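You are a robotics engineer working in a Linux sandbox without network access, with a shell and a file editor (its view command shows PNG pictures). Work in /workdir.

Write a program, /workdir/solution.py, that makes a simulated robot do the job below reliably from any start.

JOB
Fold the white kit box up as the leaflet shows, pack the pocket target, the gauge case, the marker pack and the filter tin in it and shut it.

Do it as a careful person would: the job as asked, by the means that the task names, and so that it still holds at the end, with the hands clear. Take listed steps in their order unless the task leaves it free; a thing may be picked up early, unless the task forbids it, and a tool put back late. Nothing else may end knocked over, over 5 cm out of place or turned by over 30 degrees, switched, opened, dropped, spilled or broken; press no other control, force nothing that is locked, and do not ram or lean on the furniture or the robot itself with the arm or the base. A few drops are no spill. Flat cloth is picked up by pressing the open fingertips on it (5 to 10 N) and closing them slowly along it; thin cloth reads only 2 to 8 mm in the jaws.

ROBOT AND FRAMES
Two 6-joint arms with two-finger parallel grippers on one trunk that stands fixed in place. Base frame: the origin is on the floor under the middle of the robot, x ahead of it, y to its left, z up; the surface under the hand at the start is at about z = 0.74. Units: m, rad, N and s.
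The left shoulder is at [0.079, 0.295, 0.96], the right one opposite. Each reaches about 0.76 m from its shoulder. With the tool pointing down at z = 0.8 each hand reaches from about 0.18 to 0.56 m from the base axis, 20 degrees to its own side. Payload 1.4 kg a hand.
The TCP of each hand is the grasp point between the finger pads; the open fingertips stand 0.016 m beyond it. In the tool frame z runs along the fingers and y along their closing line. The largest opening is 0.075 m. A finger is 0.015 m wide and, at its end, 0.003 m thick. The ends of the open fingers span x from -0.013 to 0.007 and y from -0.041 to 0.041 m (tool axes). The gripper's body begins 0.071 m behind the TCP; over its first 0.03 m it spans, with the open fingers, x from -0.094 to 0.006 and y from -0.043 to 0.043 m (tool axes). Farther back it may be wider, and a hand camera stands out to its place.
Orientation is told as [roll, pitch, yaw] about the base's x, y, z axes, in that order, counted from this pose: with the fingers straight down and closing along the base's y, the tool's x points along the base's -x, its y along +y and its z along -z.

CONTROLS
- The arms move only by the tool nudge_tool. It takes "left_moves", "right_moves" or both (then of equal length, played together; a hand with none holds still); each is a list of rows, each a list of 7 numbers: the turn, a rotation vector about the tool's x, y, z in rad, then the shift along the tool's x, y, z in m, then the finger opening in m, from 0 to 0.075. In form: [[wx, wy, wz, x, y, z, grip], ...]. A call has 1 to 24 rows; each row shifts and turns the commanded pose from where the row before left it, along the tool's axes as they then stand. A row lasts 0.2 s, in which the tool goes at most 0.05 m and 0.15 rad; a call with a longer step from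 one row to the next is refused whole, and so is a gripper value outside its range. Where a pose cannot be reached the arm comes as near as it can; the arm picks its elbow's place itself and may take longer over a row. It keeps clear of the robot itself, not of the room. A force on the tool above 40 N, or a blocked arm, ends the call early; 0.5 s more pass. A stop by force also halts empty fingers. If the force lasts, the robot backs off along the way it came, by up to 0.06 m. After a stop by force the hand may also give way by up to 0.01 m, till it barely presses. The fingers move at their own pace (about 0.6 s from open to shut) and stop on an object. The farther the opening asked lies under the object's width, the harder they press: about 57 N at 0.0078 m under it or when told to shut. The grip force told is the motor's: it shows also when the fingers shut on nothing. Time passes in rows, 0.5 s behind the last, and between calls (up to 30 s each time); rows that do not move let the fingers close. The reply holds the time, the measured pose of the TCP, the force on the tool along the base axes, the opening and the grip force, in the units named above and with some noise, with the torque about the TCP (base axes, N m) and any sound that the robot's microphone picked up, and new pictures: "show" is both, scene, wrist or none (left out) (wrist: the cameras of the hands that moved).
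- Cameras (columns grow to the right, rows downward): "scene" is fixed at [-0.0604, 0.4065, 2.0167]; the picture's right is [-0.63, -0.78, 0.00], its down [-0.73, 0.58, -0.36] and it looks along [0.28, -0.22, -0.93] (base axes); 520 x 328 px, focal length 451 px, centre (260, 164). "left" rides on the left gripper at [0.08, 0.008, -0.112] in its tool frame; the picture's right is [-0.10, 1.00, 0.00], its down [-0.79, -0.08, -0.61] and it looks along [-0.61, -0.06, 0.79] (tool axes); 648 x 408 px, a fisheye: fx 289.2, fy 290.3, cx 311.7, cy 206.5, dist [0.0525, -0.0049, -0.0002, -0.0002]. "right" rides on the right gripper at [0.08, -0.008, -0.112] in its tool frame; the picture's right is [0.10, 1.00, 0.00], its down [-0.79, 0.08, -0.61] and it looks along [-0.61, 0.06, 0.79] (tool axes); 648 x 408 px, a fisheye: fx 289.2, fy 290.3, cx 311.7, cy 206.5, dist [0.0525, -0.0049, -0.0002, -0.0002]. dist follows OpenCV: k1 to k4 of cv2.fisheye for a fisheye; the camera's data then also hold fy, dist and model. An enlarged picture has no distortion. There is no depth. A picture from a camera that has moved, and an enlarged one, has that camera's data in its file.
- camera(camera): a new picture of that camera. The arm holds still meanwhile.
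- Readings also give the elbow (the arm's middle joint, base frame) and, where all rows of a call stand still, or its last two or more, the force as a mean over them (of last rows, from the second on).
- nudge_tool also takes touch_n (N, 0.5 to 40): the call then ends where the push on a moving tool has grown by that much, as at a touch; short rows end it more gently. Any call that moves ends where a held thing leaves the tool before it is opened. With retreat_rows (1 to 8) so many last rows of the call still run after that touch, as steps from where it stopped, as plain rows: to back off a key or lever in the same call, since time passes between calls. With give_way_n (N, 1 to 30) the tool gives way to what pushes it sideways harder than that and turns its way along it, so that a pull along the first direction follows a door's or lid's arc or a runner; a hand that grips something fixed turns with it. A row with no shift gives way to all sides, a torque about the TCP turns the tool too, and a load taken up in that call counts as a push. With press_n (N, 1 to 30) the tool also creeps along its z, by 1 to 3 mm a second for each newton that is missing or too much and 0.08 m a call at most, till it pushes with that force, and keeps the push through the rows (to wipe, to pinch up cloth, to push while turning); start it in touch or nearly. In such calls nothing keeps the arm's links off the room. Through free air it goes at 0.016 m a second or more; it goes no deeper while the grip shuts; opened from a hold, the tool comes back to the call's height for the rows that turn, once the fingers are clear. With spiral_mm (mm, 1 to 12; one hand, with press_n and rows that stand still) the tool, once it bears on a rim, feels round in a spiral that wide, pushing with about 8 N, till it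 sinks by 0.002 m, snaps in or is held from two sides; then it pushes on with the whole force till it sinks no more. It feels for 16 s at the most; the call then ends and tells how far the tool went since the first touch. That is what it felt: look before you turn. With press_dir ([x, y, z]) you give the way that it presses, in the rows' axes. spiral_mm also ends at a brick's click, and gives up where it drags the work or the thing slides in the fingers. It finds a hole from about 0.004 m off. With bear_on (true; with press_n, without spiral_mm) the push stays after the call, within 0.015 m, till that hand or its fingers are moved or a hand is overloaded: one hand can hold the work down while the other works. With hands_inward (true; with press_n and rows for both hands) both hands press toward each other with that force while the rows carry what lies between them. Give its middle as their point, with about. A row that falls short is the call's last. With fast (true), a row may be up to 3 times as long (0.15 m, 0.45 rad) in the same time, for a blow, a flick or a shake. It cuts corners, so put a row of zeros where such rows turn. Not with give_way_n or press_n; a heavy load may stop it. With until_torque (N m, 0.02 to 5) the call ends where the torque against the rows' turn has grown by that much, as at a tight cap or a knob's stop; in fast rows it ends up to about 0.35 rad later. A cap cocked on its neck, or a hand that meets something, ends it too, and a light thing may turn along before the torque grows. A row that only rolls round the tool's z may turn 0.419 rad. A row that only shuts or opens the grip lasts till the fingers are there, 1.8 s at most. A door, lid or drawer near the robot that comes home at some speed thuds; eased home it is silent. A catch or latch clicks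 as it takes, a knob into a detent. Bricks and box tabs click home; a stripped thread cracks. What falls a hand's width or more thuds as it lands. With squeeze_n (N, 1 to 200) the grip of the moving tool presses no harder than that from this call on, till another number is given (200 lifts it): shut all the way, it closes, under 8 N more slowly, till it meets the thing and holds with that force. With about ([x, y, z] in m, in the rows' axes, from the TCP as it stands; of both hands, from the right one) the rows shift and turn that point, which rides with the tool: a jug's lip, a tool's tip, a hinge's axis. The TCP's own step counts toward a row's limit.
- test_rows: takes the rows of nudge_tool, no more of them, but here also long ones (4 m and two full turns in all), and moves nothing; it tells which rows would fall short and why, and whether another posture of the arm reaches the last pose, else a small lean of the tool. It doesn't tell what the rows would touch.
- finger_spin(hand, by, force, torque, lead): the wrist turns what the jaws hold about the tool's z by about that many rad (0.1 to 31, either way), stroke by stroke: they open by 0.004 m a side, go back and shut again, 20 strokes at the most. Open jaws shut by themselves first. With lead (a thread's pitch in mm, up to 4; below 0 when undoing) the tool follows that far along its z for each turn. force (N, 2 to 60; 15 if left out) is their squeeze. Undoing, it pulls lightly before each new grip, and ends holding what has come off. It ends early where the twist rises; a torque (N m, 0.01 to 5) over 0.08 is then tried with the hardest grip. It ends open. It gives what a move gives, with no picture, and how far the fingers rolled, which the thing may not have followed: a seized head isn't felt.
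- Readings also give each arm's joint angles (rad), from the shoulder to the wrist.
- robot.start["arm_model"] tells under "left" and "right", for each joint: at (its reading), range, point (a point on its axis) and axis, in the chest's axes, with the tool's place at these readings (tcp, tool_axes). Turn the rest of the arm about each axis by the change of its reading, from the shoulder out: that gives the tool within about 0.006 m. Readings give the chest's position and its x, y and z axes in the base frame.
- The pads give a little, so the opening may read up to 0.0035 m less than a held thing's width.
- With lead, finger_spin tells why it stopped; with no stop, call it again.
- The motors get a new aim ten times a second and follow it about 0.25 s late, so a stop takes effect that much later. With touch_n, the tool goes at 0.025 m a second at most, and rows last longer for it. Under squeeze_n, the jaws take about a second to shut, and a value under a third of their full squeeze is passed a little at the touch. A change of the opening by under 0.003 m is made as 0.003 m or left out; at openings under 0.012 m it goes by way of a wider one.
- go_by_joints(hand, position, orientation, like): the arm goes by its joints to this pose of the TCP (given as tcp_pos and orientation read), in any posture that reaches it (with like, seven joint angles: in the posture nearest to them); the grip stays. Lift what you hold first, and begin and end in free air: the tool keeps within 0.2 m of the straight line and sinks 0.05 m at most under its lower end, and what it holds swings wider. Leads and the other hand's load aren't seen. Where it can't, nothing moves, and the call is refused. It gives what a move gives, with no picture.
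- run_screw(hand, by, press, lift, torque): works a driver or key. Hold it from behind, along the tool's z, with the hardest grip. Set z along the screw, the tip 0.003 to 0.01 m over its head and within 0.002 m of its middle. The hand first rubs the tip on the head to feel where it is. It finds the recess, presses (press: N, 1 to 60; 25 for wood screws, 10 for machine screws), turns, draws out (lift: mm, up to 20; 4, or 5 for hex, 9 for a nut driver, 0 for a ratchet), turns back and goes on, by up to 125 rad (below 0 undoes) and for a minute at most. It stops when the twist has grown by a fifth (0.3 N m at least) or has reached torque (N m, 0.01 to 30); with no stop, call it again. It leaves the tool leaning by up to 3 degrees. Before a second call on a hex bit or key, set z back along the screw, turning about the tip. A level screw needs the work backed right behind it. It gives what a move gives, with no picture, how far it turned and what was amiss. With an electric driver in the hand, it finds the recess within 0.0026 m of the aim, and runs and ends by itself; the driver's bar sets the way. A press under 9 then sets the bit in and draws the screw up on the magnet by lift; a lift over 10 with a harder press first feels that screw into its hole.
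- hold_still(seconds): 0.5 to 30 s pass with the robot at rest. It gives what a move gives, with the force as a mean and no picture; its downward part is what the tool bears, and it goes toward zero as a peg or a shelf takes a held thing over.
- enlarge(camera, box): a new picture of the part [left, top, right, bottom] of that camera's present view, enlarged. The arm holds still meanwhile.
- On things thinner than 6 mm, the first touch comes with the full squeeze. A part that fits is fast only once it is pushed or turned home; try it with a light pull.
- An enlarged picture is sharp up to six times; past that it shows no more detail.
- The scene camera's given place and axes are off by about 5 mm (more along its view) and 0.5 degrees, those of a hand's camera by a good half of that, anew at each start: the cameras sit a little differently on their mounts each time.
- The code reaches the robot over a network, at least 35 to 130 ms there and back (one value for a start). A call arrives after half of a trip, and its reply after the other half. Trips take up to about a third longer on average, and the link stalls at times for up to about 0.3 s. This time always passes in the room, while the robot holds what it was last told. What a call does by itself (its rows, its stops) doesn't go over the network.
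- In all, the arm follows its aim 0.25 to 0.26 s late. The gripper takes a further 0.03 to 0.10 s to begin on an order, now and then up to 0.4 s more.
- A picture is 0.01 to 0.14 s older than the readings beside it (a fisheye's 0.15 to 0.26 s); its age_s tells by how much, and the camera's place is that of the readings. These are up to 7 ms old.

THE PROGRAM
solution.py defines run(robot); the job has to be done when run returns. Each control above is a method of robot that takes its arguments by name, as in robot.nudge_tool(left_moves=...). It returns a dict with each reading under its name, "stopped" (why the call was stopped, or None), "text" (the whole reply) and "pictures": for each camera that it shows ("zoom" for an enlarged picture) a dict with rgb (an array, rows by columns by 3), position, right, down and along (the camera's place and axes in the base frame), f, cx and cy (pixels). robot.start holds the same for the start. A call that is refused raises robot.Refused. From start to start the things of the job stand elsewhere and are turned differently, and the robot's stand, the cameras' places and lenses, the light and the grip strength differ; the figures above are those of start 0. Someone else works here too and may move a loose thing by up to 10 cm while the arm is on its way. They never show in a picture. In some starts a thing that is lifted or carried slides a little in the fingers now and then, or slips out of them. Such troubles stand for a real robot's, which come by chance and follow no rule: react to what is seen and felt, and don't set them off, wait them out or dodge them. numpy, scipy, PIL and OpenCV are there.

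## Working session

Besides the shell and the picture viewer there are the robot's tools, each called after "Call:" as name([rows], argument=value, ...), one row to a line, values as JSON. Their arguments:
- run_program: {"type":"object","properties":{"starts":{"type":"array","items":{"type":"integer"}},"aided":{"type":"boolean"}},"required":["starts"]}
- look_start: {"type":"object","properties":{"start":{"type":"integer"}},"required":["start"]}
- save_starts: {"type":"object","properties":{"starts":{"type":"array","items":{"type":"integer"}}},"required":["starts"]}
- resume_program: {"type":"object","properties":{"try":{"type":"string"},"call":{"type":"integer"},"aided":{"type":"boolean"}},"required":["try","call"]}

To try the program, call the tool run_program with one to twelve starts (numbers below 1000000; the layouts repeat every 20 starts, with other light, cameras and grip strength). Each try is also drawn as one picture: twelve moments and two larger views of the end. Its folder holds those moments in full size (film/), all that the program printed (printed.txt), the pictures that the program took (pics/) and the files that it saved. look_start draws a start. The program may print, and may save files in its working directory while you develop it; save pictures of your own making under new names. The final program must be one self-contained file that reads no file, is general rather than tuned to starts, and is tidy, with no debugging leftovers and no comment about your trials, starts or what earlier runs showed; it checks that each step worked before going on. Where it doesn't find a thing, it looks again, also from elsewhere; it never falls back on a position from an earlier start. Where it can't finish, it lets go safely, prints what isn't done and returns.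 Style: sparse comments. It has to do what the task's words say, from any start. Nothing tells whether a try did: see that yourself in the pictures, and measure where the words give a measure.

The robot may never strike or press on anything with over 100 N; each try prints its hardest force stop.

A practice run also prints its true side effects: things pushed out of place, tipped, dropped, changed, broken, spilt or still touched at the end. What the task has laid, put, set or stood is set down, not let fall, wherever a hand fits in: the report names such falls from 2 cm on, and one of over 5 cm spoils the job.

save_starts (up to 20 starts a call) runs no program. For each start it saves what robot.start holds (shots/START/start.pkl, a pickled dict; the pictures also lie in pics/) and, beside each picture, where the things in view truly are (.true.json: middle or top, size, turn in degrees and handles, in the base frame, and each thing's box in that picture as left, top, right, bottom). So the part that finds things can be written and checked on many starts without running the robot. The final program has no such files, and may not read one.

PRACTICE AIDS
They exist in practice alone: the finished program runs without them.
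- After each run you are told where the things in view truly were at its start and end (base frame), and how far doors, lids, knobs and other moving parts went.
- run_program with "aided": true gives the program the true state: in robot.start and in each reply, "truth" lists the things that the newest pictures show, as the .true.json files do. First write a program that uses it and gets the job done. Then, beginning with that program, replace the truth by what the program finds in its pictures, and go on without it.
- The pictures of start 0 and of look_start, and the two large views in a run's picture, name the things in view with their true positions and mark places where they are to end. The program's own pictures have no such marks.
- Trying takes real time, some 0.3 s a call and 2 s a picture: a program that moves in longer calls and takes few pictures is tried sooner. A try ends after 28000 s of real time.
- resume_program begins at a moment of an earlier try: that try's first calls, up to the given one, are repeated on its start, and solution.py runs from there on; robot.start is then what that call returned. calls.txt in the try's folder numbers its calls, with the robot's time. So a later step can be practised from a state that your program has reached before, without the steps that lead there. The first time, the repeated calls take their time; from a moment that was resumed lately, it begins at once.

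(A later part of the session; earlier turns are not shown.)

View /tmp/sheet.png

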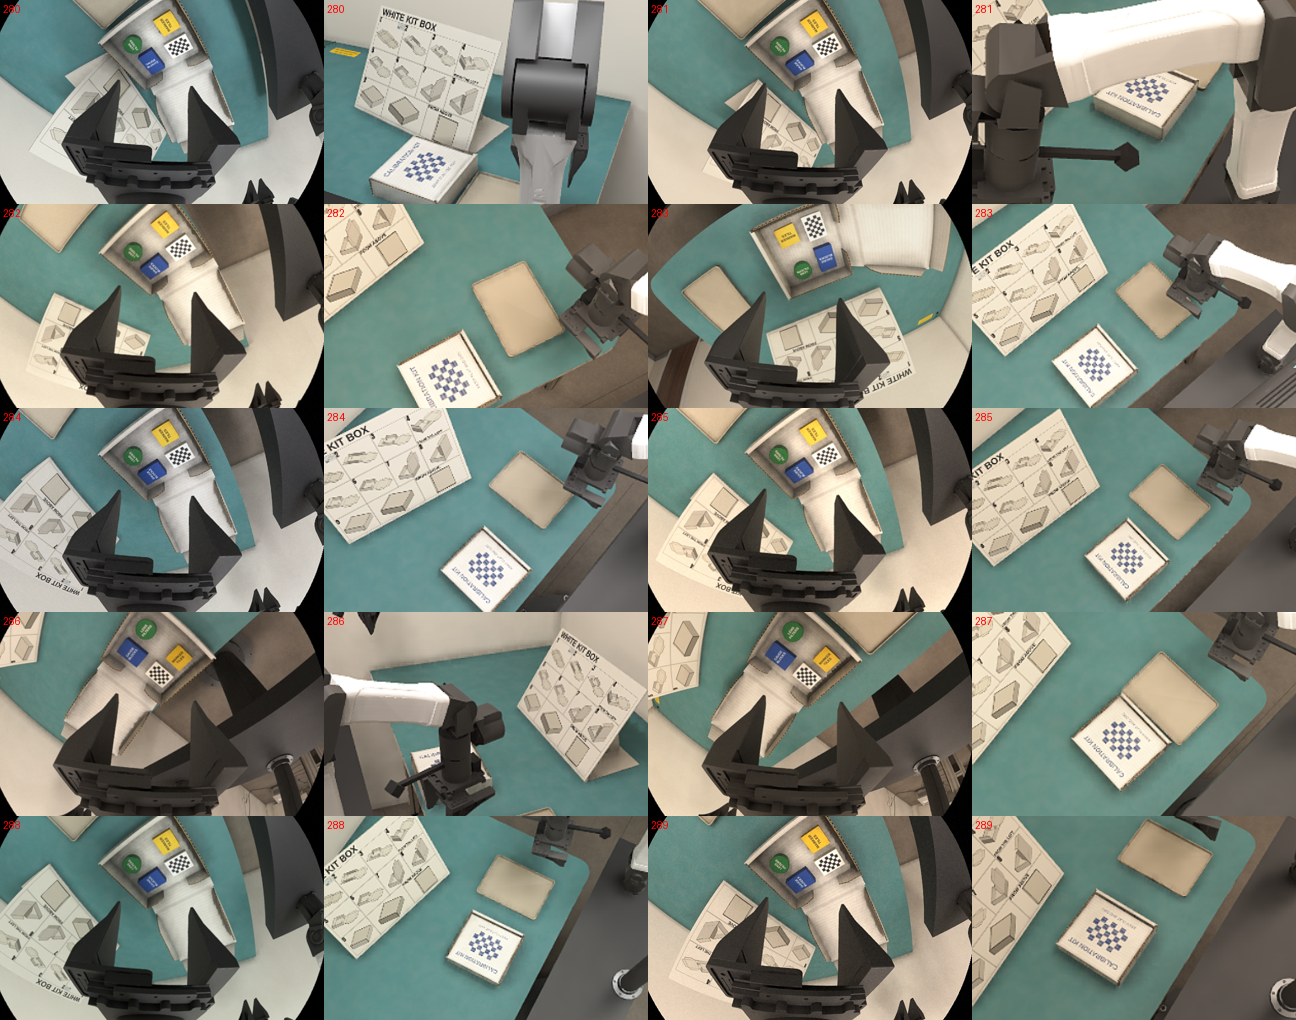

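Call:
run_program(starts=[48211,730412,9135,561778,204660,88302,917347,350026,66109,473993,125584,802717])

```text
start 48211: the program ran to its end; ended at 1359 s after 535 calls; force stops 1, the hardest at 40 N; side effects: none; picture: runs/131_start48211/film.png
truly, at the start (base frame, m): white kit box middle [0.432, 0.195, 0.741], turned 169.0 degrees; pocket target middle [0.393, -0.234, 0.752], turned -90.0 degrees; white kit box inside top [0.432, 0.193, 0.743], turned 169.0 degrees; gauge case middle [0.393, -0.31, 0.754], turned -90.0 degrees; marker pack middle [0.497, -0.234, 0.753], turned -90.0 degrees; filter tin middle [0.497, -0.31, 0.753], turned -90.0 degrees; white kit box right back ear middle [0.298, 0.108, 0.741], turned to 0.0 degrees (shut 90.0, open 0.0); white kit box lid flap middle [0.372, -0.117, 0.741], turned to 0.0 degrees (shut 90.0, open 0.0); white kit box right lid wing middle [0.287, -0.001, 0.741], turned to 0.0 degrees (shut 90.0, open 0.0); white kit box back wall middle [0.411, 0.086, 0.741], turned to -0.0 degrees (shut 90.0, open 0.0); white kit box lid middle [0.391, -0.018, 0.741], turned to 0.0 degrees (shut 90.0, open 0.0); kit goods tray middle [0.445, -0.272, 0.746], turned -90.0 degrees; white kit box right side middle [0.319, 0.217, 0.741], turned to 0.0 degrees (shut 90.0, open 0.0); white kit box left back ear middle [0.525, 0.065, 0.741], turned to 0.0 degrees (shut 90.0, open 0.0); white kit box left lid wing middle [0.495, -0.041, 0.741], turned to 0.0 degrees (shut 90.0, open 0.0); white kit box left side middle [0.546, 0.173, 0.741], turned to 0.0 degrees (shut 90.0, open 0.0)
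truly, at the end (base frame, m): white kit box middle [0.386, 0.065, 0.741], turned -3.0 degrees; white kit box inside top [0.386, 0.066, 0.743], turned -3.0 degrees; kit goods tray middle [0.445, -0.272, 0.746], turned -90.0 degrees; white kit box wall top middle [0.382, -0.019, 0.79], turned to 83.4 degrees (shut 90.0, open 0.0); white kit box front wall middle [0.382, -0.022, 0.766], turned to 89.4 degrees (shut 90.0, open 0.0); white kit box inner wall middle [0.382, -0.015, 0.767], turned to 95.7 degrees (shut 90.0, open 0.0); white kit box lid flap middle [0.382, -0.011, 0.763], turned to 85.5 degrees (shut 90.0, open 0.0); white kit box left side middle [0.295, 0.069, 0.766], turned to 89.6 degrees (shut 90.0, open 0.0); white kit box left lid wing middle [0.301, 0.073, 0.768], turned to 93.8 degrees (shut 90.0, open 0.0); white kit box lid middle [0.387, 0.071, 0.786], turned to 94.3 degrees (shut 90.0, open 0.0); white kit box right lid wing middle [0.471, 0.065, 0.768], turned to 98.1 degrees (shut 90.0, open 0.0); white kit box right side middle [0.478, 0.06, 0.766], turned to 89.8 degrees (shut 90.0, open 0.0); white kit box left back ear middle [0.326, 0.151, 0.766], turned to 90.5 degrees (shut 90.0, open 0.0)
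truly, parts that move: white kit box right back ear turns from 90 (shut) to 0 (open) degrees: 0 at the start, -12.4 to 155.3 on the way, 89.5 at the end; white kit box lid flap turns from 90 (shut) to 0 (open) degrees: 0 at the start, -0.1 to 128.1 on the way, 85.5 at the end; white kit box right lid wing turns from 90 (shut) to 0 (open) degrees: 0 at the start, 0 to 172 on the way, 98.1 at the end; white kit box back wall turns from 90 (shut) to 0 (open) degrees: -0 at the start, -0.7 to 90.5 on the way, 90.5 at the end; white kit box lid turns from 90 (shut) to 0 (open) degrees: 0 at the start, -0.4 to 94.4 on the way, 94.3 at the end; white kit box right side turns from 90 (shut) to 0 (open) degrees: 0 at the start, 0 to 141.9 on the way, 89.8 at the end; white kit box left back ear turns from 90 (shut) to 0 (open) degrees: 0 at the start, -69.8 to 154.7 on the way, 90.5 at the end; white kit box left lid wing turns from 90 (shut) to 0 (open) degrees: 0 at the start, 0 to 170.8 on the way, 93.8 at the end

start 730412: the program ran to its end; ended at 1255 s after 486 calls; force stops 0; side effects: none; picture: runs/131_start730412/film.png
truly, at the start (base frame, m): white kit box middle [0.35, 0.171, 0.741], turned 173.0 degrees; pocket target middle [0.293, -0.234, 0.752], turned -90.0 degrees; white kit box inside top [0.35, 0.169, 0.743], turned 173.0 degrees; gauge case middle [0.293, -0.31, 0.754], turned -90.0 degrees; marker pack middle [0.397, -0.234, 0.753], turned -90.0 degrees; filter tin middle [0.397, -0.31, 0.753], turned -90.0 degrees; kit goods tray middle [0.345, -0.272, 0.746], turned -90.0 degrees; white kit box right back ear middle [0.222, 0.075, 0.741], turned to 0.0 degrees (shut 90.0, open 0.0); white kit box lid flap middle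 [0.313, -0.144, 0.741], turned to 0.0 degrees (shut 90.0, open 0.0); white kit box back wall middle [0.337, 0.061, 0.741], turned to -0.0 degrees (shut 90.0, open 0.0); white kit box right lid wing middle [0.219, -0.035, 0.741], turned to 0.0 degrees (shut 90.0, open 0.0); white kit box lid middle [0.325, -0.044, 0.741], turned to 0.0 degrees (shut 90.0, open 0.0); white kit box right side middle [0.235, 0.184, 0.741], turned to 0.0 degrees (shut 90.0, open 0.0); white kit box left lid wing middle [0.429, -0.06, 0.741], turned to 0.0 degrees (shut 90.0, open 0.0); white kit box left back ear middle [0.452, 0.048, 0.741], turned to 0.0 degrees (shut 90.0, open 0.0); white kit box left side middle [0.465, 0.157, 0.741], turned to 0.0 degrees (shut 90.0, open 0.0)
truly, at the end (base frame, m): white kit box middle [0.385, 0.083, 0.741], turned -1.0 degrees; pocket target middle [0.342, 0.119, 0.751], turned -2.0 degrees; white kit box inside top [0.385, 0.085, 0.743], turned -1.0 degrees; gauge case middle [0.427, 0.12, 0.753], turned 178.0 degrees; kit goods tray middle [0.345, -0.272, 0.746], turned -90.0 degrees; white kit box wall top middle [0.384, 0.0, 0.79], turned to 85.6 degrees (shut 90.0, open 0.0); white kit box front wall middle [0.384, -0.004, 0.766], turned to 89.4 degrees (shut 90.0, open 0.0); white kit box inner wall middle [0.384, 0.003, 0.766], turned to 93.5 degrees (shut 90.0, open 0.0); white kit box lid flap middle [0.384, 0.008, 0.765], turned to 85.6 degrees (shut 90.0, open 0.0); white kit box left side middle [0.293, 0.084, 0.766], turned to 90.2 degrees (shut 90.0, open 0.0); white kit box left lid wing middle [0.299, 0.088, 0.769], turned to 94.3 degrees (shut 90.0, open 0.0); white kit box lid middle [0.385, 0.09, 0.787], turned to 94.1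 degrees (shut 90.0, open 0.0); white kit box right lid wing middle [0.47, 0.087, 0.769], turned to 94.6 degrees (shut 90.0, open 0.0); white kit box right side middle [0.476, 0.082, 0.766], turned to 90.2 degrees (shut 90.0, open 0.0); white kit box left back ear middle [0.321, 0.167, 0.765], turned to 89.4 degrees (shut 90.0, open 0.0); white kit box back wall middle [0.386, 0.171, 0.766], turned to 87.5 degrees (shut 90.0, open 0.0)
truly, parts that move: white kit box right back ear turns from 90 (shut) to 0 (open) degrees: 0 at the start, -49.3 to 154.8 on the way, 87.3 at the end; white kit box lid flap turns from 90 (shut) to 0 (open) degrees: 0 at the start, -0.1 to 128.3 on the way, 85.6 at the end; white kit box back wall turns from 90 (shut) to 0 (open) degrees: -0 at the start, -1.1 to 90.5 on the way, 87.5 at the end; white kit box right lid wing turns from 90 (shut) to 0 (open) degrees: 0 at the start, 0 to 170.7 on the way, 94.6 at the end; white kit box lid turns from 90 (shut) to 0 (open) degrees: 0 at the start, -0.7 to 94.8 on the way, 94.1 at the end; white kit box right side turns from 90 (shut) to 0 (open) degrees: 0 at the start, 0 to 155 on the way, 90.2 at the end; white kit box left lid wing turns from 90 (shut) to 0 (open) degrees: 0 at the start, 0 to 168.5 on the way, 94.3 at the end; white kit box left back ear turns from 90 (shut) to 0 (open) degrees: 0 at the start, -77.2 to 153.4 on the way, 89.4 at the end

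start 9135: the program ran to its end; ended at 1362 s after 536 calls; force stops 1, the hardest at 40 N; side effects: none; picture: runs/131_start9135/film.png
truly, at the start (base frame, m): white kit box middle [0.436, 0.157, 0.741], turned 168.0 degrees; pocket target middle [0.393, -0.234, 0.752], turned -90.0 degrees; white kit box inside top [0.436, 0.156, 0.743], turned 168.0 degrees; gauge case middle [0.393, -0.31, 0.754], turned -90.0 degrees; marker pack middle [0.497, -0.234, 0.753], turned -90.0 degrees; filter tin middle [0.497, -0.31, 0.753], turned -90.0 degrees; white kit box right back ear middle [0.301, 0.073, 0.741], turned to 0.0 degrees (shut 90.0, open 0.0); white kit box right lid wing middle [0.288, -0.036, 0.741], turned to 0.0 degrees (shut 90.0, open 0.0); white kit box right side middle [0.323, 0.181, 0.741], turned to 0.0 degrees (shut 90.0, open 0.0); white kit box back wall middle [0.413, 0.049, 0.741], turned to -0.0 degrees (shut 90.0, open 0.0); white kit box lid flap middle [0.371, -0.153, 0.741], turned to 0.0 degrees (shut 90.0, open 0.0); white kit box lid middle [0.392, -0.054, 0.741], turned to 0.0 degrees (shut 90.0, open 0.0); kit goods tray middle [0.445, -0.272, 0.746], turned -90.0 degrees; white kit box right front ear middle [0.346, 0.291, 0.741], turned to -0.0 degrees (shut 90.0, open 0.0); white kit box left lid wing middle [0.495, -0.079, 0.741], turned to 0.0 degrees (shut 90.0, open 0.0); white kit box left back ear middle [0.527, 0.026, 0.741], turned to 0.0 degrees (shut 90.0, open 0.0)
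truly, at the end (base frame, m): white kit box middle [0.373, 0.067, 0.741], turned -1.0 degrees; white kit box inside top [0.373, 0.069, 0.743], turned -1.0 degrees; kit goods tray middle [0.445, -0.272, 0.746], turned -90.0 degrees; white kit box wall top middle [0.371, -0.016, 0.79], turned to 81.0 degrees (shut 90.0, open 0.0); white kit box front wall middle [0.371, -0.02, 0.766], turned to 89.5 degrees (shut 90.0, open 0.0); white kit box inner wall middle [0.371, -0.013, 0.767], turned to 98.0 degrees (shut 90.0, open 0.0); white kit box lid flap middle [0.371, -0.008, 0.764], turned to 85.5 degrees (shut 90.0, open 0.0); white kit box left side middle [0.281, 0.069, 0.766], turned to 89.6 degrees (shut 90.0, open 0.0); white kit box left lid wing middle [0.288, 0.074, 0.768], turned to 94.4 degrees (shut 90.0, open 0.0); white kit box lid middle [0.373, 0.074, 0.787], turned to 94.3 degrees (shut 90.0, open 0.0); white kit box right lid wing middle [0.458, 0.069, 0.768], turned to 97.4 degrees (shut 90.0, open 0.0); white kit box right side middle [0.465, 0.065, 0.766], turned to 89.6 degrees (shut 90.0, open 0.0); white kit box left back ear middle [0.31, 0.152, 0.766], turned to 90.7 degrees (shut 90.0, open 0.0); white kit box back wall middle [0.375, 0.155, 0.766], turned to 87.7 degrees (shut 90.0, open 0.0)
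truly, parts that move: white kit box right back ear turns from 90 (shut) to 0 (open) degrees: 0 at the start, -12.5 to 155.3 on the way, 89.4 at the end; white kit box right lid wing turns from 90 (shut) to 0 (open) degrees: 0 at the start, 0 to 172 on the way, 97.4 at the end; white kit box right side turns from 90 (shut) to 0 (open) degrees: 0 at the start, 0 to 142 on the way, 89.6 at the end; white kit box back wall turns from 90 (shut) to 0 (open) degrees: -0 at the start, -1.2 to 90.5 on the way, 87.7 at the end; white kit box lid flap turns from 90 (shut) to 0 (open) degrees: 0 at the start, -0.1 to 128 on the way, 85.5 at the end; white kit box lid turns from 90 (shut) to 0 (open) degrees: 0 at the start, -0.9 to 94.3 on the way, 94.3 at the end; white kit box right front ear turns from 90 (shut) to 0 (open) degrees: -0 at the start, -12.2 to 154.7 on the way, 89.6 at the end; white kit box left lid wing turns from 90 (shut) to 0 (open) degrees: 0 at the start, 0 to 169.6 on the way, 94.4 at the end

start 561778: the program ran to its end; ended at 1453 s after 550 calls; force stops 1, the hardest at 40 N; side effects: none; picture: runs/131_start561778/film.png
truly, at the start (base frame, m): white kit box middle [0.349, 0.226, 0.741], turned 177.0 degrees; pocket target middle [0.293, -0.184, 0.752], turned -90.0 degrees; white kit box inside top [0.349, 0.225, 0.743], turned 177.0 degrees; gauge case middle [0.293, -0.26, 0.754], turned -90.0 degrees; marker pack middle [0.397, -0.184, 0.753], turned -90.0 degrees; filter tin middle [0.397, -0.26, 0.753], turned -90.0 degrees; white kit box right lid wing middle [0.232, 0.013, 0.741], turned to 0.0 degrees (shut 90.0, open 0.0); white kit box lid middle [0.338, 0.01, 0.741], turned to 0.0 degrees (shut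 90.0, open 0.0); white kit box right back ear middle [0.228, 0.122, 0.741], turned to 0.0 degrees (shut 90.0, open 0.0); white kit box back wall middle [0.343, 0.116, 0.741], turned to -0.0 degrees (shut 90.0, open 0.0); white kit box lid flap middle [0.332, -0.091, 0.741], turned to 0.0 degrees (shut 90.0, open 0.0); kit goods tray middle [0.345, -0.222, 0.746], turned -90.0 degrees; white kit box left lid wing middle [0.443, 0.002, 0.741], turned to 0.0 degrees (shut 90.0, open 0.0); white kit box right side middle [0.233, 0.232, 0.741], turned to 0.0 degrees (shut 90.0, open 0.0); white kit box left back ear middle [0.458, 0.11, 0.741], turned to 0.0 degrees (shut 90.0, open 0.0); white kit box left side middle [0.464, 0.22, 0.741], turned to 0.0 degrees (shut 90.0, open 0.0)
truly, at the end (base frame, m): white kit box middle [0.386, 0.09, 0.741], turned -1.0 degrees; pocket target middle [0.347, 0.128, 0.751], turned 179.0 degrees; white kit box inside top [0.386, 0.092, 0.743], turned -1.0 degrees; gauge case middle [0.428, 0.129, 0.753], turned 179.0 degrees; kit goods tray middle [0.345, -0.222, 0.746], turned -90.0 degrees; white kit box wall top middle [0.385, 0.007, 0.79], turned to 87.2 degrees (shut 90.0, open 0.0); white kit box front wall middle [0.385, 0.003, 0.766], turned to 89.4 degrees (shut 90.0, open 0.0); white kit box inner wall middle [0.385, 0.01, 0.766], turned to 91.9 degrees (shut 90.0, open 0.0); white kit box lid flap middle [0.385, 0.015, 0.763], turned to 85.0 degrees (shut 90.0, open 0.0); white kit box left side middle [0.294, 0.092, 0.766], turned to 89.6 degrees (shut 90.0, open 0.0); white kit box left lid wing middle [0.299, 0.096, 0.767], turned to 89.8 degrees (shut 90.0, open 0.0); white kit box lid middle [0.386, 0.097, 0.786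], turned to 94.7 degrees (shut 90.0, open 0.0); white kit box left back ear middle [0.323, 0.175, 0.766], turned to 89.5 degrees (shut 90.0, open 0.0); white kit box back wall middle [0.388, 0.178, 0.766], turned to 87.6 degrees (shut 90.0, open 0.0); white kit box right lid wing middle [0.47, 0.093, 0.768], turned to 98.1 degrees (shut 90.0, open 0.0); white kit box right side middle [0.477, 0.089, 0.766], turned to 90.3 degrees (shut 90.0, open 0.0)
truly, parts that move: white kit box right lid wing turns from 90 (shut) to 0 (open) degrees: 0 at the start, 0 to 172 on the way, 98.1 at the end; white kit box lid turns from 90 (shut) to 0 (open) degrees: 0 at the start, -0.8 to 94.8 on the way, 94.7 at the end; white kit box right back ear turns from 90 (shut) to 0 (open) degrees: 0 at the start, -52.3 to 155.3 on the way, 86.6 at the end; white kit box back wall turns from 90 (shut) to 0 (open) degrees: -0 at the start, -0.9 to 90.5 on the way, 87.6 at the end; white kit box lid flap turns from 90 (shut) to 0 (open) degrees: 0 at the start, -0.1 to 127.8 on the way, 85 at the end; white kit box left lid wing turns from 90 (shut) to 0 (open) degrees: 0 at the start, 0 to 167.1 on the way, 89.8 at the end; white kit box right side turns from 90 (shut) to 0 (open) degrees: 0 at the start, 0 to 155.9 on the way, 90.3 at the end; white kit box left back ear turns from 90 (shut) to 0 (open) degrees: 0 at the start, -76.6 to 155 on the way, 89.5 at the end

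start 204660: the program ran to its end; ended at 1205 s after 469 calls; force stops 0; side effects: none; picture: runs/131_start204660/film.png
truly, at the start (base frame, m): white kit box middle [0.345, 0.301, 0.741], turned 175.0 degrees; pocket target middle [0.293, -0.084, 0.752], turned -90.0 degrees; white kit box inside top [0.344, 0.299, 0.743], turned 175.0 degrees; gauge case middle [0.293, -0.16, 0.754], turned -90.0 degrees; marker pack middle [0.397, -0.084, 0.753], turned -90.0 degrees; filter tin middle [0.397, -0.16, 0.753], turned -90.0 degrees; white kit box back wall middle [0.335, 0.19, 0.741], turned to -0.0 degrees (shut 90.0, open 0.0); white kit box right back ear middle [0.22, 0.201, 0.741], turned to 0.0 degrees (shut 90.0, open 0.0); white kit box right side middle [0.229, 0.311, 0.741], turned to 0.0 degrees (shut 90.0, open 0.0); white kit box left back ear middle [0.45, 0.181, 0.741], turned to 0.0 degrees (shut 90.0, open 0.0); white kit box lid middle [0.326, 0.085, 0.741], turned to 0.0 degrees (shut 90.0, open 0.0); white kit box left side middle [0.46, 0.291, 0.741], turned to 0.0 degrees (shut 90.0, open 0.0); white kit box right lid wing middle [0.221, 0.091, 0.741], turned to 0.0 degrees (shut 90.0, open 0.0); white kit box front wall middle [0.354, 0.411, 0.741], turned to -0.0 degrees (shut 90.0, open 0.0); white kit box left lid wing middle [0.431, 0.073, 0.741], turned to 0.0 degrees (shut 90.0, open 0.0); white kit box right front ear middle [0.239, 0.423, 0.741], turned to -0.0 degrees (shut 90.0, open 0.0)
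truly, at the end (base frame, m): white kit box middle [0.376, 0.062, 0.741], turned -1.0 degrees; pocket target middle [0.335, 0.097, 0.751], turned -91.0 degrees; white kit box inside top [0.376, 0.064, 0.743], turned -1.0 degrees; gauge case middle [0.419, 0.1, 0.753], turned 179.0 degrees; marker pack middle [0.33, 0.036, 0.752], turned -92.0 degrees; filter tin middle [0.428, 0.033, 0.752], turned -91.0 degrees; kit goods tray middle [0.345, -0.122, 0.746], turned -90.0 degrees; white kit box wall top middle [0.374, -0.021, 0.79], turned to 86.6 degrees (shut 90.0, open 0.0); white kit box left front ear middle [0.311, -0.02, 0.766], turned to 89.6 degrees (shut 90.0, open 0.0); white kit box front wall middle [0.374, -0.025, 0.766], turned to 89.4 degrees (shut 90.0, open 0.0); white kit box inner wall middle [0.374, -0.018, 0.766], turned to 92.6 degrees (shut 90.0, open 0.0); white kit box lid flap middle [0.374, -0.013, 0.763], turned to 84.9 degrees (shut 90.0, open 0.0); white kit box left side middle [0.284, 0.064, 0.766], turned to 89.6 degrees (shut 90.0, open 0.0); white kit box left lid wing middle [0.289, 0.069, 0.767], turned to 91.8 degrees (shut 90.0, open 0.0); white kit box lid middle [0.376, 0.069, 0.786], turned to 94.8 degrees (shut 90.0, open 0.0); white kit box right side middle [0.467, 0.06, 0.766], turned to 90.3 degrees (shut 90.0, open 0.0)
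truly, parts that move: white kit box back wall turns from 90 (shut) to 0 (open) degrees: -0 at the start, -0.6 to 90.5 on the way, 90.5 at the end; white kit box right back ear turns from 90 (shut) to 0 (open) degrees: 0 at the start, -50.8 to 155.3 on the way, 89.6 at the end; white kit box right side turns from 90 (shut) to 0 (open) degrees: 0 at the start, 0 to 155.6 on the way, 90.3 at the end; white kit box left back ear turns from 90 (shut) to 0 (open) degrees: 0 at the start, -14 to 155 on the way, 89.6 at the end; white kit box lid turns from 90 (shut) to 0 (open) degrees: 0 at the start, -0.5 to 94.8 on the way, 94.8 at the end; white kit box left side turns from 90 (shut) to 0 (open) degrees: 0 at the start, 0 to 142.7 on the way, 89.6 at the end; white kit box right lid wing turns from 90 (shut) to 0 (open) degrees: 0 at the start, 0 to 172 on the way, 95.7 at the end; white kit box front wall turns from 90 (shut) to 0 (open) degrees: -0 at the start, -0.4 to 90.6 on the way, 89.4 at the end

start 88302: the program ran to its end; ended at 1403 s after 551 calls; force stops 2, the hardest at 40 N; side effects: none; picture: runs/131_start88302/film.png
truly, at the start (base frame, m): white kit box middle [0.518, 0.29, 0.741], turned -166.0 degrees; pocket target middle [0.443, -0.134, 0.752], turned -90.0 degrees; white kit box inside top [0.518, 0.288, 0.743], turned -166.0 degrees; gauge case middle [0.443, -0.21, 0.754], turned -90.0 degrees; marker pack middle [0.547, -0.134, 0.753], turned -90.0 degrees; filter tin middle [0.547, -0.21, 0.753], turned -90.0 degrees; white kit box right back ear middle [0.432, 0.155, 0.741], turned to 0.0 degrees (shut 90.0, open 0.0); white kit box right side middle [0.406, 0.262, 0.741], turned to 0.0 degrees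 (shut 90.0, open 0.0); white kit box right lid wing middle [0.468, 0.052, 0.741], turned to 0.0 degrees (shut 90.0, open 0.0); white kit box right front ear middle [0.379, 0.371, 0.741], turned to -0.0 degrees (shut 90.0, open 0.0); white kit box back wall middle [0.544, 0.182, 0.741], turned to -0.0 degrees (shut 90.0, open 0.0); white kit box lid middle [0.57, 0.08, 0.741], turned to 0.0 degrees (shut 90.0, open 0.0); white kit box front wall middle [0.491, 0.397, 0.741], turned to -0.0 degrees (shut 90.0, open 0.0); white kit box wall top middle [0.485, 0.424, 0.741], turned to -0.0 degrees (shut 90.0, open 0.0); white kit box lid flap middle [0.594, -0.018, 0.741], turned to 0.0 degrees (shut 90.0, open 0.0); white kit box inner wall middle [0.478, 0.45, 0.741], turned to -0.0 degrees (shut 90.0, open 0.0)
truly, at the end (base frame, m): white kit box middle [0.406, 0.072, 0.741], turned 0.0 degrees; pocket target middle [0.363, 0.107, 0.751], turned -91.0 degrees; white kit box inside top [0.406, 0.074, 0.743], turned 0.0 degrees; kit goods tray middle [0.495, -0.172, 0.746], turned -90.0 degrees; white kit box wall top middle [0.406, -0.012, 0.79], turned to 86.9 degrees (shut 90.0, open 0.0); white kit box front wall middle [0.406, -0.015, 0.766], turned to 89.4 degrees (shut 90.0, open 0.0); white kit box inner wall middle [0.406, -0.008, 0.766], turned to 92.2 degrees (shut 90.0, open 0.0); white kit box lid flap middle [0.406, -0.003, 0.763], turned to 84.9 degrees (shut 90.0, open 0.0); white kit box left side middle [0.315, 0.073, 0.766], turned to 89.6 degrees (shut 90.0, open 0.0); white kit box left lid wing middle [0.321, 0.077, 0.768], turned to 94.2 degrees (shut 90.0, open 0.0); white kit box lid middle [0.407, 0.079, 0.786], turned to 94.8 degrees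 (shut 90.0, open 0.0); white kit box right lid wing middle [0.492, 0.076, 0.767], turned to 93.3 degrees (shut 90.0, open 0.0); white kit box right side middle [0.498, 0.071, 0.766], turned to 90.1 degrees (shut 90.0, open 0.0); white kit box left back ear middle [0.342, 0.156, 0.766], turned to 89.6 degrees (shut 90.0, open 0.0)
truly, parts that move: white kit box right back ear turns from 90 (shut) to 0 (open) degrees: 0 at the start, -56.7 to 155 on the way, 89.6 at the end; white kit box right side turns from 90 (shut) to 0 (open) degrees: 0 at the start, 0 to 157.4 on the way, 90.1 at the end; white kit box right lid wing turns from 90 (shut) to 0 (open) degrees: 0 at the start, 0 to 169.2 on the way, 93.3 at the end; white kit box right front ear turns from 90 (shut) to 0 (open) degrees: -0 at the start, -56.4 to 155 on the way, 89.6 at the end; white kit box back wall turns from 90 (shut) to 0 (open) degrees: -0 at the start, -1.1 to 90.5 on the way, 90.5 at the end; white kit box lid turns from 90 (shut) to 0 (open) degrees: 0 at the start, -0.5 to 94.8 on the way, 94.8 at the end; white kit box front wall turns from 90 (shut) to 0 (open) degrees: -0 at the start, -0.6 to 90.6 on the way, 89.4 at the end; white kit box wall top turns from 90 (shut) to 0 (open) degrees: -0 at the start, -0 to 88.4 on the way, 86.9 at the end

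start 917347: the program ran to its end; ended at 1225 s after 474 calls; force stops 0; side effects: none; picture: runs/131_start917347/film.png
truly, at the start (base frame, m): white kit box middle [0.4, 0.323, 0.741], turned 157.0 degrees; pocket target middle [0.343, -0.084, 0.752], turned -90.0 degrees; white kit box inside top [0.4, 0.321, 0.743], turned 157.0 degrees; gauge case middle [0.343, -0.16, 0.754], turned -90.0 degrees; marker pack middle [0.447, -0.084, 0.753], turned -90.0 degrees; filter tin middle [0.447, -0.16, 0.753], turned -90.0 degrees; white kit box back wall middle [0.357, 0.221, 0.741], turned to -0.0 degrees (shut 90.0, open 0.0); white kit box right back ear middle [0.251, 0.267, 0.741], turned to 0.0 degrees (shut 90.0, open 0.0); white kit box lid middle [0.315, 0.124, 0.741], turned to 0.0 degrees (shut 90.0, open 0.0); white kit box right lid wing middle [0.217, 0.163, 0.741], turned to 0.0 degrees (shut 90.0, open 0.0); white kit box right side middle [0.294, 0.368, 0.741], turned to 0.0 degrees (shut 90.0, open 0.0); white kit box left back ear middle [0.463, 0.176, 0.741], turned to 0.0 degrees (shut 90.0, open 0.0); white kit box left lid wing middle [0.411, 0.079, 0.741], turned to 0.0 degrees (shut 90.0, open 0.0); white kit box left side middle [0.507, 0.277, 0.741], turned to 0.0 degrees (shut 90.0, open 0.0); white kit box lid flap middle [0.275, 0.031, 0.741], turned to 0.0 degrees (shut 90.0, open 0.0); white kit box front wall middle [0.444, 0.425, 0.741], turned to -0.0 degrees (shut 90.0, open 0.0)
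truly, at the end (base frame, m): white kit box middle [0.401, 0.063, 0.741], turned -1.0 degrees; pocket target middle [0.361, 0.098, 0.751], turned -91.0 degrees; white kit box inside top [0.401, 0.064, 0.743], turned -1.0 degrees; gauge case middle [0.445, 0.096, 0.753], turned -91.0 degrees; marker pack middle [0.354, 0.036, 0.752], turned -91.0 degrees; filter tin middle [0.45, 0.03, 0.752], turned -91.0 degrees; kit goods tray middle [0.395, -0.123, 0.746], turned -90.0 degrees; white kit box wall top middle [0.399, -0.021, 0.79], turned to 81.0 degrees (shut 90.0, open 0.0); white kit box front wall middle [0.399, -0.024, 0.766], turned to 89.5 degrees (shut 90.0, open 0.0); white kit box inner wall middle [0.4, -0.017, 0.767], turned to 98.1 degrees (shut 90.0, open 0.0); white kit box lid flap middle [0.4, -0.013, 0.763], turned to 85.0 degrees (shut 90.0, open 0.0); white kit box left side middle [0.31, 0.065, 0.766], turned to 89.6 degrees (shut 90.0, open 0.0); white kit box left lid wing middle [0.316, 0.069, 0.767], turned to 93.7 degrees (shut 90.0, open 0.0); white kit box lid middle [0.401, 0.07, 0.786], turned to 94.8 degrees (shut 90.0, open 0.0); white kit box right lid wing middle [0.487, 0.065, 0.768], turned to 95.5 degrees (shut 90.0, open 0.0); white kit box right side middle [0.493, 0.061, 0.766], turned to 89.9 degrees (shut 90.0, open 0.0)
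truly, parts that move: white kit box back wall turns from 90 (shut) to 0 (open) degrees: -0 at the start, -1.3 to 89.2 on the way, 38.1 at the end; white kit box right back ear turns from 90 (shut) to 0 (open) degrees: 0 at the start, -21.5 to 154.9 on the way, 89.5 at the end; white kit box lid turns from 90 (shut) to 0 (open) degrees: 0 at the start, -0.6 to 94.8 on the way, 94.8 at the end; white kit box right lid wing turns from 90 (shut) to 0 (open) degrees: 0 at the start, 0 to 172 on the way, 95.5 at the end; white kit box right side turns from 90 (shut) to 0 (open) degrees: 0 at the start, 0 to 145.5 on the way, 89.9 at the end; white kit box left back ear turns from 90 (shut) to 0 (open) degrees: 0 at the start, -77.5 to 153.1 on the way, 89.5 at the end; white kit box left lid wing turns from 90 (shut) to 0 (open) degrees: 0 at the start, 0 to 167.5 on the way, 93.7 at the end; white kit box left side turns from 90 (shut) to 0 (open) degrees: 0 at the start, 0 to 162.8 on the way, 89.6 at the end

start 350026: the program ran to its end; ended at 1302 s after 491 calls; force stops 1, the hardest at 40 N; side effects: none; picture: runs/131_start350026/film.png
truly, at the start (base frame, m): white kit box middle [0.522, 0.226, 0.741], turned 141.0 degrees; pocket target middle [0.443, -0.184, 0.752], turned -90.0 degrees; white kit box inside top [0.521, 0.225, 0.743], turned 141.0 degrees; gauge case middle [0.443, -0.26, 0.754], turned -90.0 degrees; marker pack middle [0.547, -0.184, 0.753], turned -90.0 degrees; filter tin middle [0.547, -0.26, 0.753], turned -90.0 degrees; white kit box right lid wing middle [0.301, 0.123, 0.741], turned to 0.0 degrees (shut 90.0, open 0.0); white kit box lid middle [0.385, 0.059, 0.741], turned to -0.0 degrees (shut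 90.0, open 0.0); white kit box right back ear middle [0.363, 0.214, 0.741], turned to 0.0 degrees (shut 90.0, open 0.0); white kit box lid flap middle [0.321, -0.019, 0.741], turned to 0.0 degrees (shut 90.0, open 0.0); white kit box back wall middle [0.452, 0.141, 0.741], turned to -0.0 degrees (shut 90.0, open 0.0); white kit box left lid wing middle [0.465, -0.01, 0.741], turned to 0.0 degrees (shut 90.0, open 0.0); white kit box right side middle [0.432, 0.3, 0.741], turned to 0.0 degrees (shut 90.0, open 0.0); white kit box left back ear middle [0.542, 0.068, 0.741], turned to 0.0 degrees (shut 90.0, open 0.0); white kit box left side middle [0.612, 0.153, 0.741], turned to 0.0 degrees (shut 90.0, open 0.0); white kit box right front ear middle [0.503, 0.387, 0.741], turned to -0.0 degrees (shut 90.0, open 0.0)
truly, at the end (base frame, m): white kit box middle [0.389, 0.056, 0.741], turned 3.0 degrees; pocket target middle [0.348, 0.089, 0.751], turned -88.0 degrees; white kit box inside top [0.389, 0.058, 0.743], turned 3.0 degrees; white kit box left front ear middle [0.331, -0.03, 0.766], turned to 89.6 degrees (shut 90.0, open 0.0); white kit box wall top middle [0.393, -0.027, 0.79], turned to 79.6 degrees (shut 90.0, open 0.0); kit goods tray middle [0.495, -0.222, 0.746], turned -90.0 degrees; white kit box front wall middle [0.393, -0.031, 0.766], turned to 89.5 degrees (shut 90.0, open 0.0); white kit box inner wall middle [0.393, -0.024, 0.767], turned to 99.4 degrees (shut 90.0, open 0.0); white kit box lid flap middle [0.393, -0.019, 0.763], turned to 85.0 degrees (shut 90.0, open 0.0); white kit box left side middle [0.298, 0.052, 0.766], turned to 89.6 degrees (shut 90.0, open 0.0); white kit box left lid wing middle [0.304, 0.057, 0.768], turned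 to 94.8 degrees (shut 90.0, open 0.0); white kit box lid middle [0.389, 0.063, 0.786], turned to 94.7 degrees (shut 90.0, open 0.0); white kit box right lid wing middle [0.476, 0.065, 0.767], turned to 91.9 degrees (shut 90.0, open 0.0); white kit box right side middle [0.481, 0.06, 0.766], turned to 89.7 degrees (shut 90.0, open 0.0); white kit box left back ear middle [0.321, 0.136, 0.766], turned to 89.8 degrees (shut 90.0, open 0.0); white kit box back wall middle [0.386, 0.144, 0.766], turned to 87.6 degrees (shut 90.0, open 0.0)
truly, parts that move: white kit box right lid wing turns from 90 (shut) to 0 (open) degrees: 0 at the start, 0 to 164.3 on the way, 91.9 at the end; white kit box lid turns from 90 (shut) to 0 (open) degrees: -0 at the start, -0.6 to 94.8 on the way, 94.7 at the end; white kit box right back ear turns from 90 (shut) to 0 (open) degrees: 0 at the start, -26.7 to 154.8 on the way, 89.5 at the end; white kit box lid flap turns from 90 (shut) to 0 (open) degrees: 0 at the start, -0.1 to 128 on the way, 85 at the end; white kit box back wall turns from 90 (shut) to 0 (open) degrees: -0 at the start, -0.8 to 90.5 on the way, 87.6 at the end; white kit box left lid wing turns from 90 (shut) to 0 (open) degrees: 0 at the start, 0 to 167.5 on the way, 94.8 at the end; white kit box right side turns from 90 (shut) to 0 (open) degrees: 0 at the start, 0 to 147.4 on the way, 89.7 at the end; white kit box left back ear turns from 90 (shut) to 0 (open) degrees: 0 at the start, -73.6 to 155.2 on the way, 89.8 at the end

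start 66109: the program ran to its end; ended at 1180 s after 464 calls; force stops 1, the hardest at 40 N; side effects: none; picture: runs/131_start66109/film.png
truly, at the start (base frame, m): white kit box middle [0.413, 0.218, 0.741], turned -171.0 degrees; pocket target middle [0.343, -0.184, 0.752], turned -90.0 degrees; white kit box inside top [0.414, 0.216, 0.743], turned -171.0 degrees; gauge case middle [0.343, -0.26, 0.754], turned -90.0 degrees; marker pack middle [0.447, -0.184, 0.753], turned -90.0 degrees; filter tin middle [0.447, -0.26, 0.753], turned -90.0 degrees; white kit box right side middle [0.299, 0.199, 0.741], turned to 0.0 degrees (shut 90.0, open 0.0); white kit box right back ear middle [0.317, 0.09, 0.741], turned to 0.0 degrees (shut 90.0, open 0.0); white kit box back wall middle [0.431, 0.109, 0.741], turned to -0.0 degrees (shut 90.0, open 0.0); white kit box front wall middle [0.395, 0.327, 0.741], turned to -0.0 degrees (shut 90.0, open 0.0); white kit box right front ear middle [0.281, 0.31, 0.741], turned to -0.0 degrees (shut 90.0, open 0.0); white kit box right lid wing middle [0.345, -0.016, 0.741], turned to 0.0 degrees (shut 90.0, open 0.0); white kit box lid middle [0.449, 0.005, 0.741], turned to 0.0 degrees (shut 90.0, open 0.0); white kit box left side middle [0.527, 0.237, 0.741], turned to 0.0 degrees (shut 90.0, open 0.0); white kit box left back ear middle [0.545, 0.128, 0.741], turned to 0.0 degrees (shut 90.0, open 0.0); white kit box wall top middle [0.391, 0.354, 0.741], turned to -0.0 degrees (shut 90.0, open 0.0)
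truly, at the end (base frame, m): white kit box middle [0.39, 0.06, 0.741], turned 2.0 degrees; pocket target middle [0.345, 0.096, 0.751], turned -88.0 degrees; white kit box inside top [0.39, 0.062, 0.743], turned 2.0 degrees; marker pack middle [0.343, 0.033, 0.752], turned -90.0 degrees; kit goods tray middle [0.395, -0.222, 0.746], turned -90.0 degrees; white kit box wall top middle [0.393, -0.024, 0.79], turned to 80.6 degrees (shut 90.0, open 0.0); white kit box front wall middle [0.393, -0.027, 0.766], turned to 89.5 degrees (shut 90.0, open 0.0); white kit box inner wall middle [0.393, -0.02, 0.767], turned to 98.5 degrees (shut 90.0, open 0.0); white kit box lid flap middle [0.393, -0.015, 0.763], turned to 85.2 degrees (shut 90.0, open 0.0); white kit box left side middle [0.298, 0.057, 0.766], turned to 89.6 degrees (shut 90.0, open 0.0); white kit box left lid wing middle [0.303, 0.061, 0.768], turned to 90.1 degrees (shut 90.0, open 0.0); white kit box lid middle [0.39, 0.067, 0.786], turned to 94.5 degrees (shut 90.0, open 0.0); white kit box right lid wing middle [0.476, 0.067, 0.768], turned to 91.9 degrees (shut 90.0, open 0.0); white kit box right side middle [0.481, 0.063, 0.766], turned to 89.6 degrees (shut 90.0, open 0.0); white kit box left back ear middle [0.322, 0.141, 0.766], turned to 90.2 degrees (shut 90.0, open 0.0); white kit box back wall middle [0.387, 0.147, 0.766], turned to 87.7 degrees (shut 90.0, open 0.0)
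truly, parts that move: white kit box right side turns from 90 (shut) to 0 (open) degrees: 0 at the start, 0 to 146.4 on the way, 89.6 at the end; white kit box right back ear turns from 90 (shut) to 0 (open) degrees: 0 at the start, -24 to 154.8 on the way, 89.5 at the end; white kit box back wall turns from 90 (shut) to 0 (open) degrees: -0 at the start, -0.7 to 88.3 on the way, 87.7 at the end; white kit box front wall turns from 90 (shut) to 0 (open) degrees: -0 at the start, -0.1 to 90.6 on the way, 89.5 at the end; white kit box right front ear turns from 90 (shut) to 0 (open) degrees: -0 at the start, -23.6 to 155.2 on the way, 89.6 at the end; white kit box right lid wing turns from 90 (shut) to 0 (open) degrees: 0 at the start, 0 to 166.3 on the way, 91.9 at the end; white kit box lid turns from 90 (shut) to 0 (open) degrees: 0 at the start, -0.3 to 94.8 on the way, 94.5 at the end; white kit box left side turns from 90 (shut) to 0 (open) degrees: 0 at the start, 0 to 146.7 on the way, 89.6 at the end

start 473993: the program ran to its end; ended at 1317 s after 499 calls; force stops 0; side effects: none; picture: runs/131_start473993/film.png
truly, at the start (base frame, m): white kit box middle [0.402, 0.173, 0.741], turned 176.0 degrees; pocket target middle [0.343, -0.234, 0.752], turned -90.0 degrees; white kit box inside top [0.402, 0.171, 0.743], turned 176.0 degrees; gauge case middle [0.343, -0.31, 0.754], turned -90.0 degrees; marker pack middle [0.447, -0.234, 0.753], turned -90.0 degrees; filter tin middle [0.447, -0.31, 0.753], turned -90.0 degrees; white kit box right back ear middle [0.278, 0.072, 0.741], turned to 0.0 degrees (shut 90.0, open 0.0); white kit box right lid wing middle [0.28, -0.038, 0.741], turned to 0.0 degrees (shut 90.0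, open 0.0); kit goods tray middle [0.395, -0.272, 0.746], turned -90.0 degrees; white kit box back wall middle [0.393, 0.062, 0.741], turned to -0.0 degrees (shut 90.0, open 0.0); white kit box lid flap middle [0.377, -0.144, 0.741], turned to 0.0 degrees (shut 90.0, open 0.0); white kit box lid middle [0.385, -0.043, 0.741], turned to 0.0 degrees (shut 90.0, open 0.0); white kit box right side middle [0.287, 0.182, 0.741], turned to 0.0 degrees (shut 90.0, open 0.0); white kit box left lid wing middle [0.49, -0.054, 0.741], turned to 0.0 degrees (shut 90.0, open 0.0); white kit box left back ear middle [0.509, 0.054, 0.741], turned to 0.0 degrees (shut 90.0, open 0.0); white kit box right front ear middle [0.296, 0.294, 0.741], turned to -0.0 degrees (shut 90.0, open 0.0)
truly, at the end (base frame, m): white kit box middle [0.41, 0.07, 0.741], turned -1.0 degrees; pocket target middle [0.369, 0.107, 0.751], turned -91.0 degrees; white kit box inside top [0.41, 0.071, 0.743], turned -1.0 degrees; gauge case middle [0.453, 0.107, 0.753], turned -91.0 degrees; marker pack middle [0.363, 0.045, 0.752], turned -91.0 degrees; kit goods tray middle [0.395, -0.272, 0.746], turned -90.0 degrees; white kit box wall top middle [0.408, -0.014, 0.79], turned to 83.0 degrees (shut 90.0, open 0.0); white kit box front wall middle [0.408, -0.017, 0.766], turned to 89.4 degrees (shut 90.0, open 0.0); white kit box inner wall middle [0.408, -0.01, 0.767], turned to 96.0 degrees (shut 90.0, open 0.0); white kit box lid flap middle [0.408, -0.005, 0.763], turned to 85.0 degrees (shut 90.0, open 0.0); white kit box left side middle [0.319, 0.072, 0.766], turned to 89.6 degrees (shut 90.0, open 0.0); white kit box left lid wing middle [0.324, 0.076, 0.767], turned to 92.6 degrees (shut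 90.0, open 0.0); white kit box lid middle [0.41, 0.077, 0.786], turned to 94.7 degrees (shut 90.0, open 0.0); white kit box right side middle [0.502, 0.067, 0.766], turned to 90.2 degrees (shut 90.0, open 0.0); white kit box right lid wing middle [0.497, 0.072, 0.767], turned to 91.3 degrees (shut 90.0, open 0.0); white kit box left back ear middle [0.348, 0.155, 0.766], turned to 89.7 degrees (shut 90.0, open 0.0)
truly, parts that move: white kit box right back ear turns from 90 (shut) to 0 (open) degrees: 0 at the start, -30.6 to 154.9 on the way, 89.6 at the end; white kit box right lid wing turns from 90 (shut) to 0 (open) degrees: 0 at the start, 0 to 163.7 on the way, 91.3 at the end; white kit box back wall turns from 90 (shut) to 0 (open) degrees: -0 at the start, -0.7 to 90.5 on the way, 90.5 at the end; white kit box lid flap turns from 90 (shut) to 0 (open) degrees: 0 at the start, -0.1 to 128.7 on the way, 85 at the end; white kit box lid turns from 90 (shut) to 0 (open) degrees: 0 at the start, -1 to 94.8 on the way, 94.7 at the end; white kit box right side turns from 90 (shut) to 0 (open) degrees: 0 at the start, 0 to 148.9 on the way, 90.2 at the end; white kit box left lid wing turns from 90 (shut) to 0 (open) degrees: 0 at the start, 0 to 167.9 on the way, 92.6 at the end; white kit box left back ear turns from 90 (shut) to 0 (open) degrees: 0 at the start, -15.9 to 155.2 on the way, 89.7 at the end

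start 125584: the program ran to its end; ended at 1369 s after 530 calls; force stops 0; side effects: none; picture: runs/131_start125584/film.png
truly, at the start (base frame, m): white kit box middle [0.483, 0.223, 0.741], turned 173.0 degrees; pocket target middle [0.393, -0.184, 0.752], turned -90.0 degrees; white kit box inside top [0.483, 0.221, 0.743], turned 173.0 degrees; gauge case middle [0.393, -0.26, 0.754], turned -90.0 degrees; marker pack middle [0.497, -0.184, 0.753], turned -90.0 degrees; filter tin middle [0.497, -0.26, 0.753], turned -90.0 degrees; white kit box right back ear middle [0.355, 0.128, 0.741], turned to 0.0 degrees (shut 90.0, open 0.0); white kit box right lid wing middle [0.351, 0.018, 0.741], turned to 0.0 degrees (shut 90.0, open 0.0); kit goods tray middle [0.445, -0.222, 0.746], turned -90.0 degrees; white kit box lid flap middle [0.443, -0.092, 0.741], turned to 0.0 degrees (shut 90.0, open 0.0); white kit box right side middle [0.368, 0.237, 0.741], turned to 0.0 degrees (shut 90.0, open 0.0); white kit box back wall middle [0.469, 0.113, 0.741], turned to -0.0 degrees (shut 90.0, open 0.0); white kit box lid middle [0.456, 0.008, 0.741], turned to 0.0 degrees (shut 90.0, open 0.0); white kit box right front ear middle [0.382, 0.349, 0.741], turned to -0.0 degrees (shut 90.0, open 0.0); white kit box left lid wing middle [0.56, -0.008, 0.741], turned to 0.0 degrees (shut 90.0, open 0.0); white kit box left back ear middle [0.584, 0.099, 0.741], turned to 0.0 degrees (shut 90.0, open 0.0)
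truly, at the end (base frame, m): white kit box middle [0.382, 0.067, 0.741], turned -1.0 degrees; pocket target middle [0.341, 0.101, 0.751], turned -91.0 degrees; white kit box inside top [0.382, 0.069, 0.743], turned -1.0 degrees; kit goods tray middle [0.445, -0.222, 0.746], turned -90.0 degrees; white kit box wall top middle [0.38, -0.017, 0.79], turned to 82.8 degrees (shut 90.0, open 0.0); white kit box front wall middle [0.38, -0.02, 0.766], turned to 89.4 degrees (shut 90.0, open 0.0); white kit box inner wall middle [0.38, -0.013, 0.767], turned to 96.2 degrees (shut 90.0, open 0.0); white kit box lid flap middle [0.38, -0.008, 0.763], turned to 85.0 degrees (shut 90.0, open 0.0); white kit box left side middle [0.29, 0.068, 0.766], turned to 89.6 degrees (shut 90.0, open 0.0); white kit box left lid wing middle [0.296, 0.073, 0.767], turned to 93.7 degrees (shut 90.0, open 0.0); white kit box lid middle [0.382, 0.074, 0.786], turned to 94.8 degrees (shut 90.0, open 0.0); white kit box right lid wing middle [0.467, 0.07, 0.768], turned to 96.0 degrees (shut 90.0, open 0.0); white kit box right side middle [0.473, 0.065, 0.766], turned to 90.1 degrees (shut 90.0, open 0.0); white kit box left back ear middle [0.318, 0.151, 0.766], turned to 89.6 degrees (shut 90.0, open 0.0); white kit box back wall middle [0.383, 0.154, 0.766], turned to 87.5 degrees (shut 90.0, open 0.0)
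truly, parts that move: white kit box right back ear turns from 90 (shut) to 0 (open) degrees: 0 at the start, -57 to 155.1 on the way, 89.5 at the end; white kit box right lid wing turns from 90 (shut) to 0 (open) degrees: 0 at the start, 0 to 172 on the way, 96 at the end; white kit box lid flap turns from 90 (shut) to 0 (open) degrees: 0 at the start, -0.1 to 128.6 on the way, 85 at the end; white kit box right side turns from 90 (shut) to 0 (open) degrees: 0 at the start, 0 to 157.4 on the way, 90.1 at the end; white kit box back wall turns from 90 (shut) to 0 (open) degrees: -0 at the start, -1 to 90.5 on the way, 87.5 at the end; white kit box lid turns from 90 (shut) to 0 (open) degrees: 0 at the start, -0.4 to 94.8 on the way, 94.8 at the end; white kit box right front ear turns from 90 (shut) to 0 (open) degrees: -0 at the start, -56.7 to 155.1 on the way, 89.6 at the end; white kit box left lid wing turns from 90 (shut) to 0 (open) degrees: 0 at the start, 0 to 171.1 on the way, 93.7 at the end

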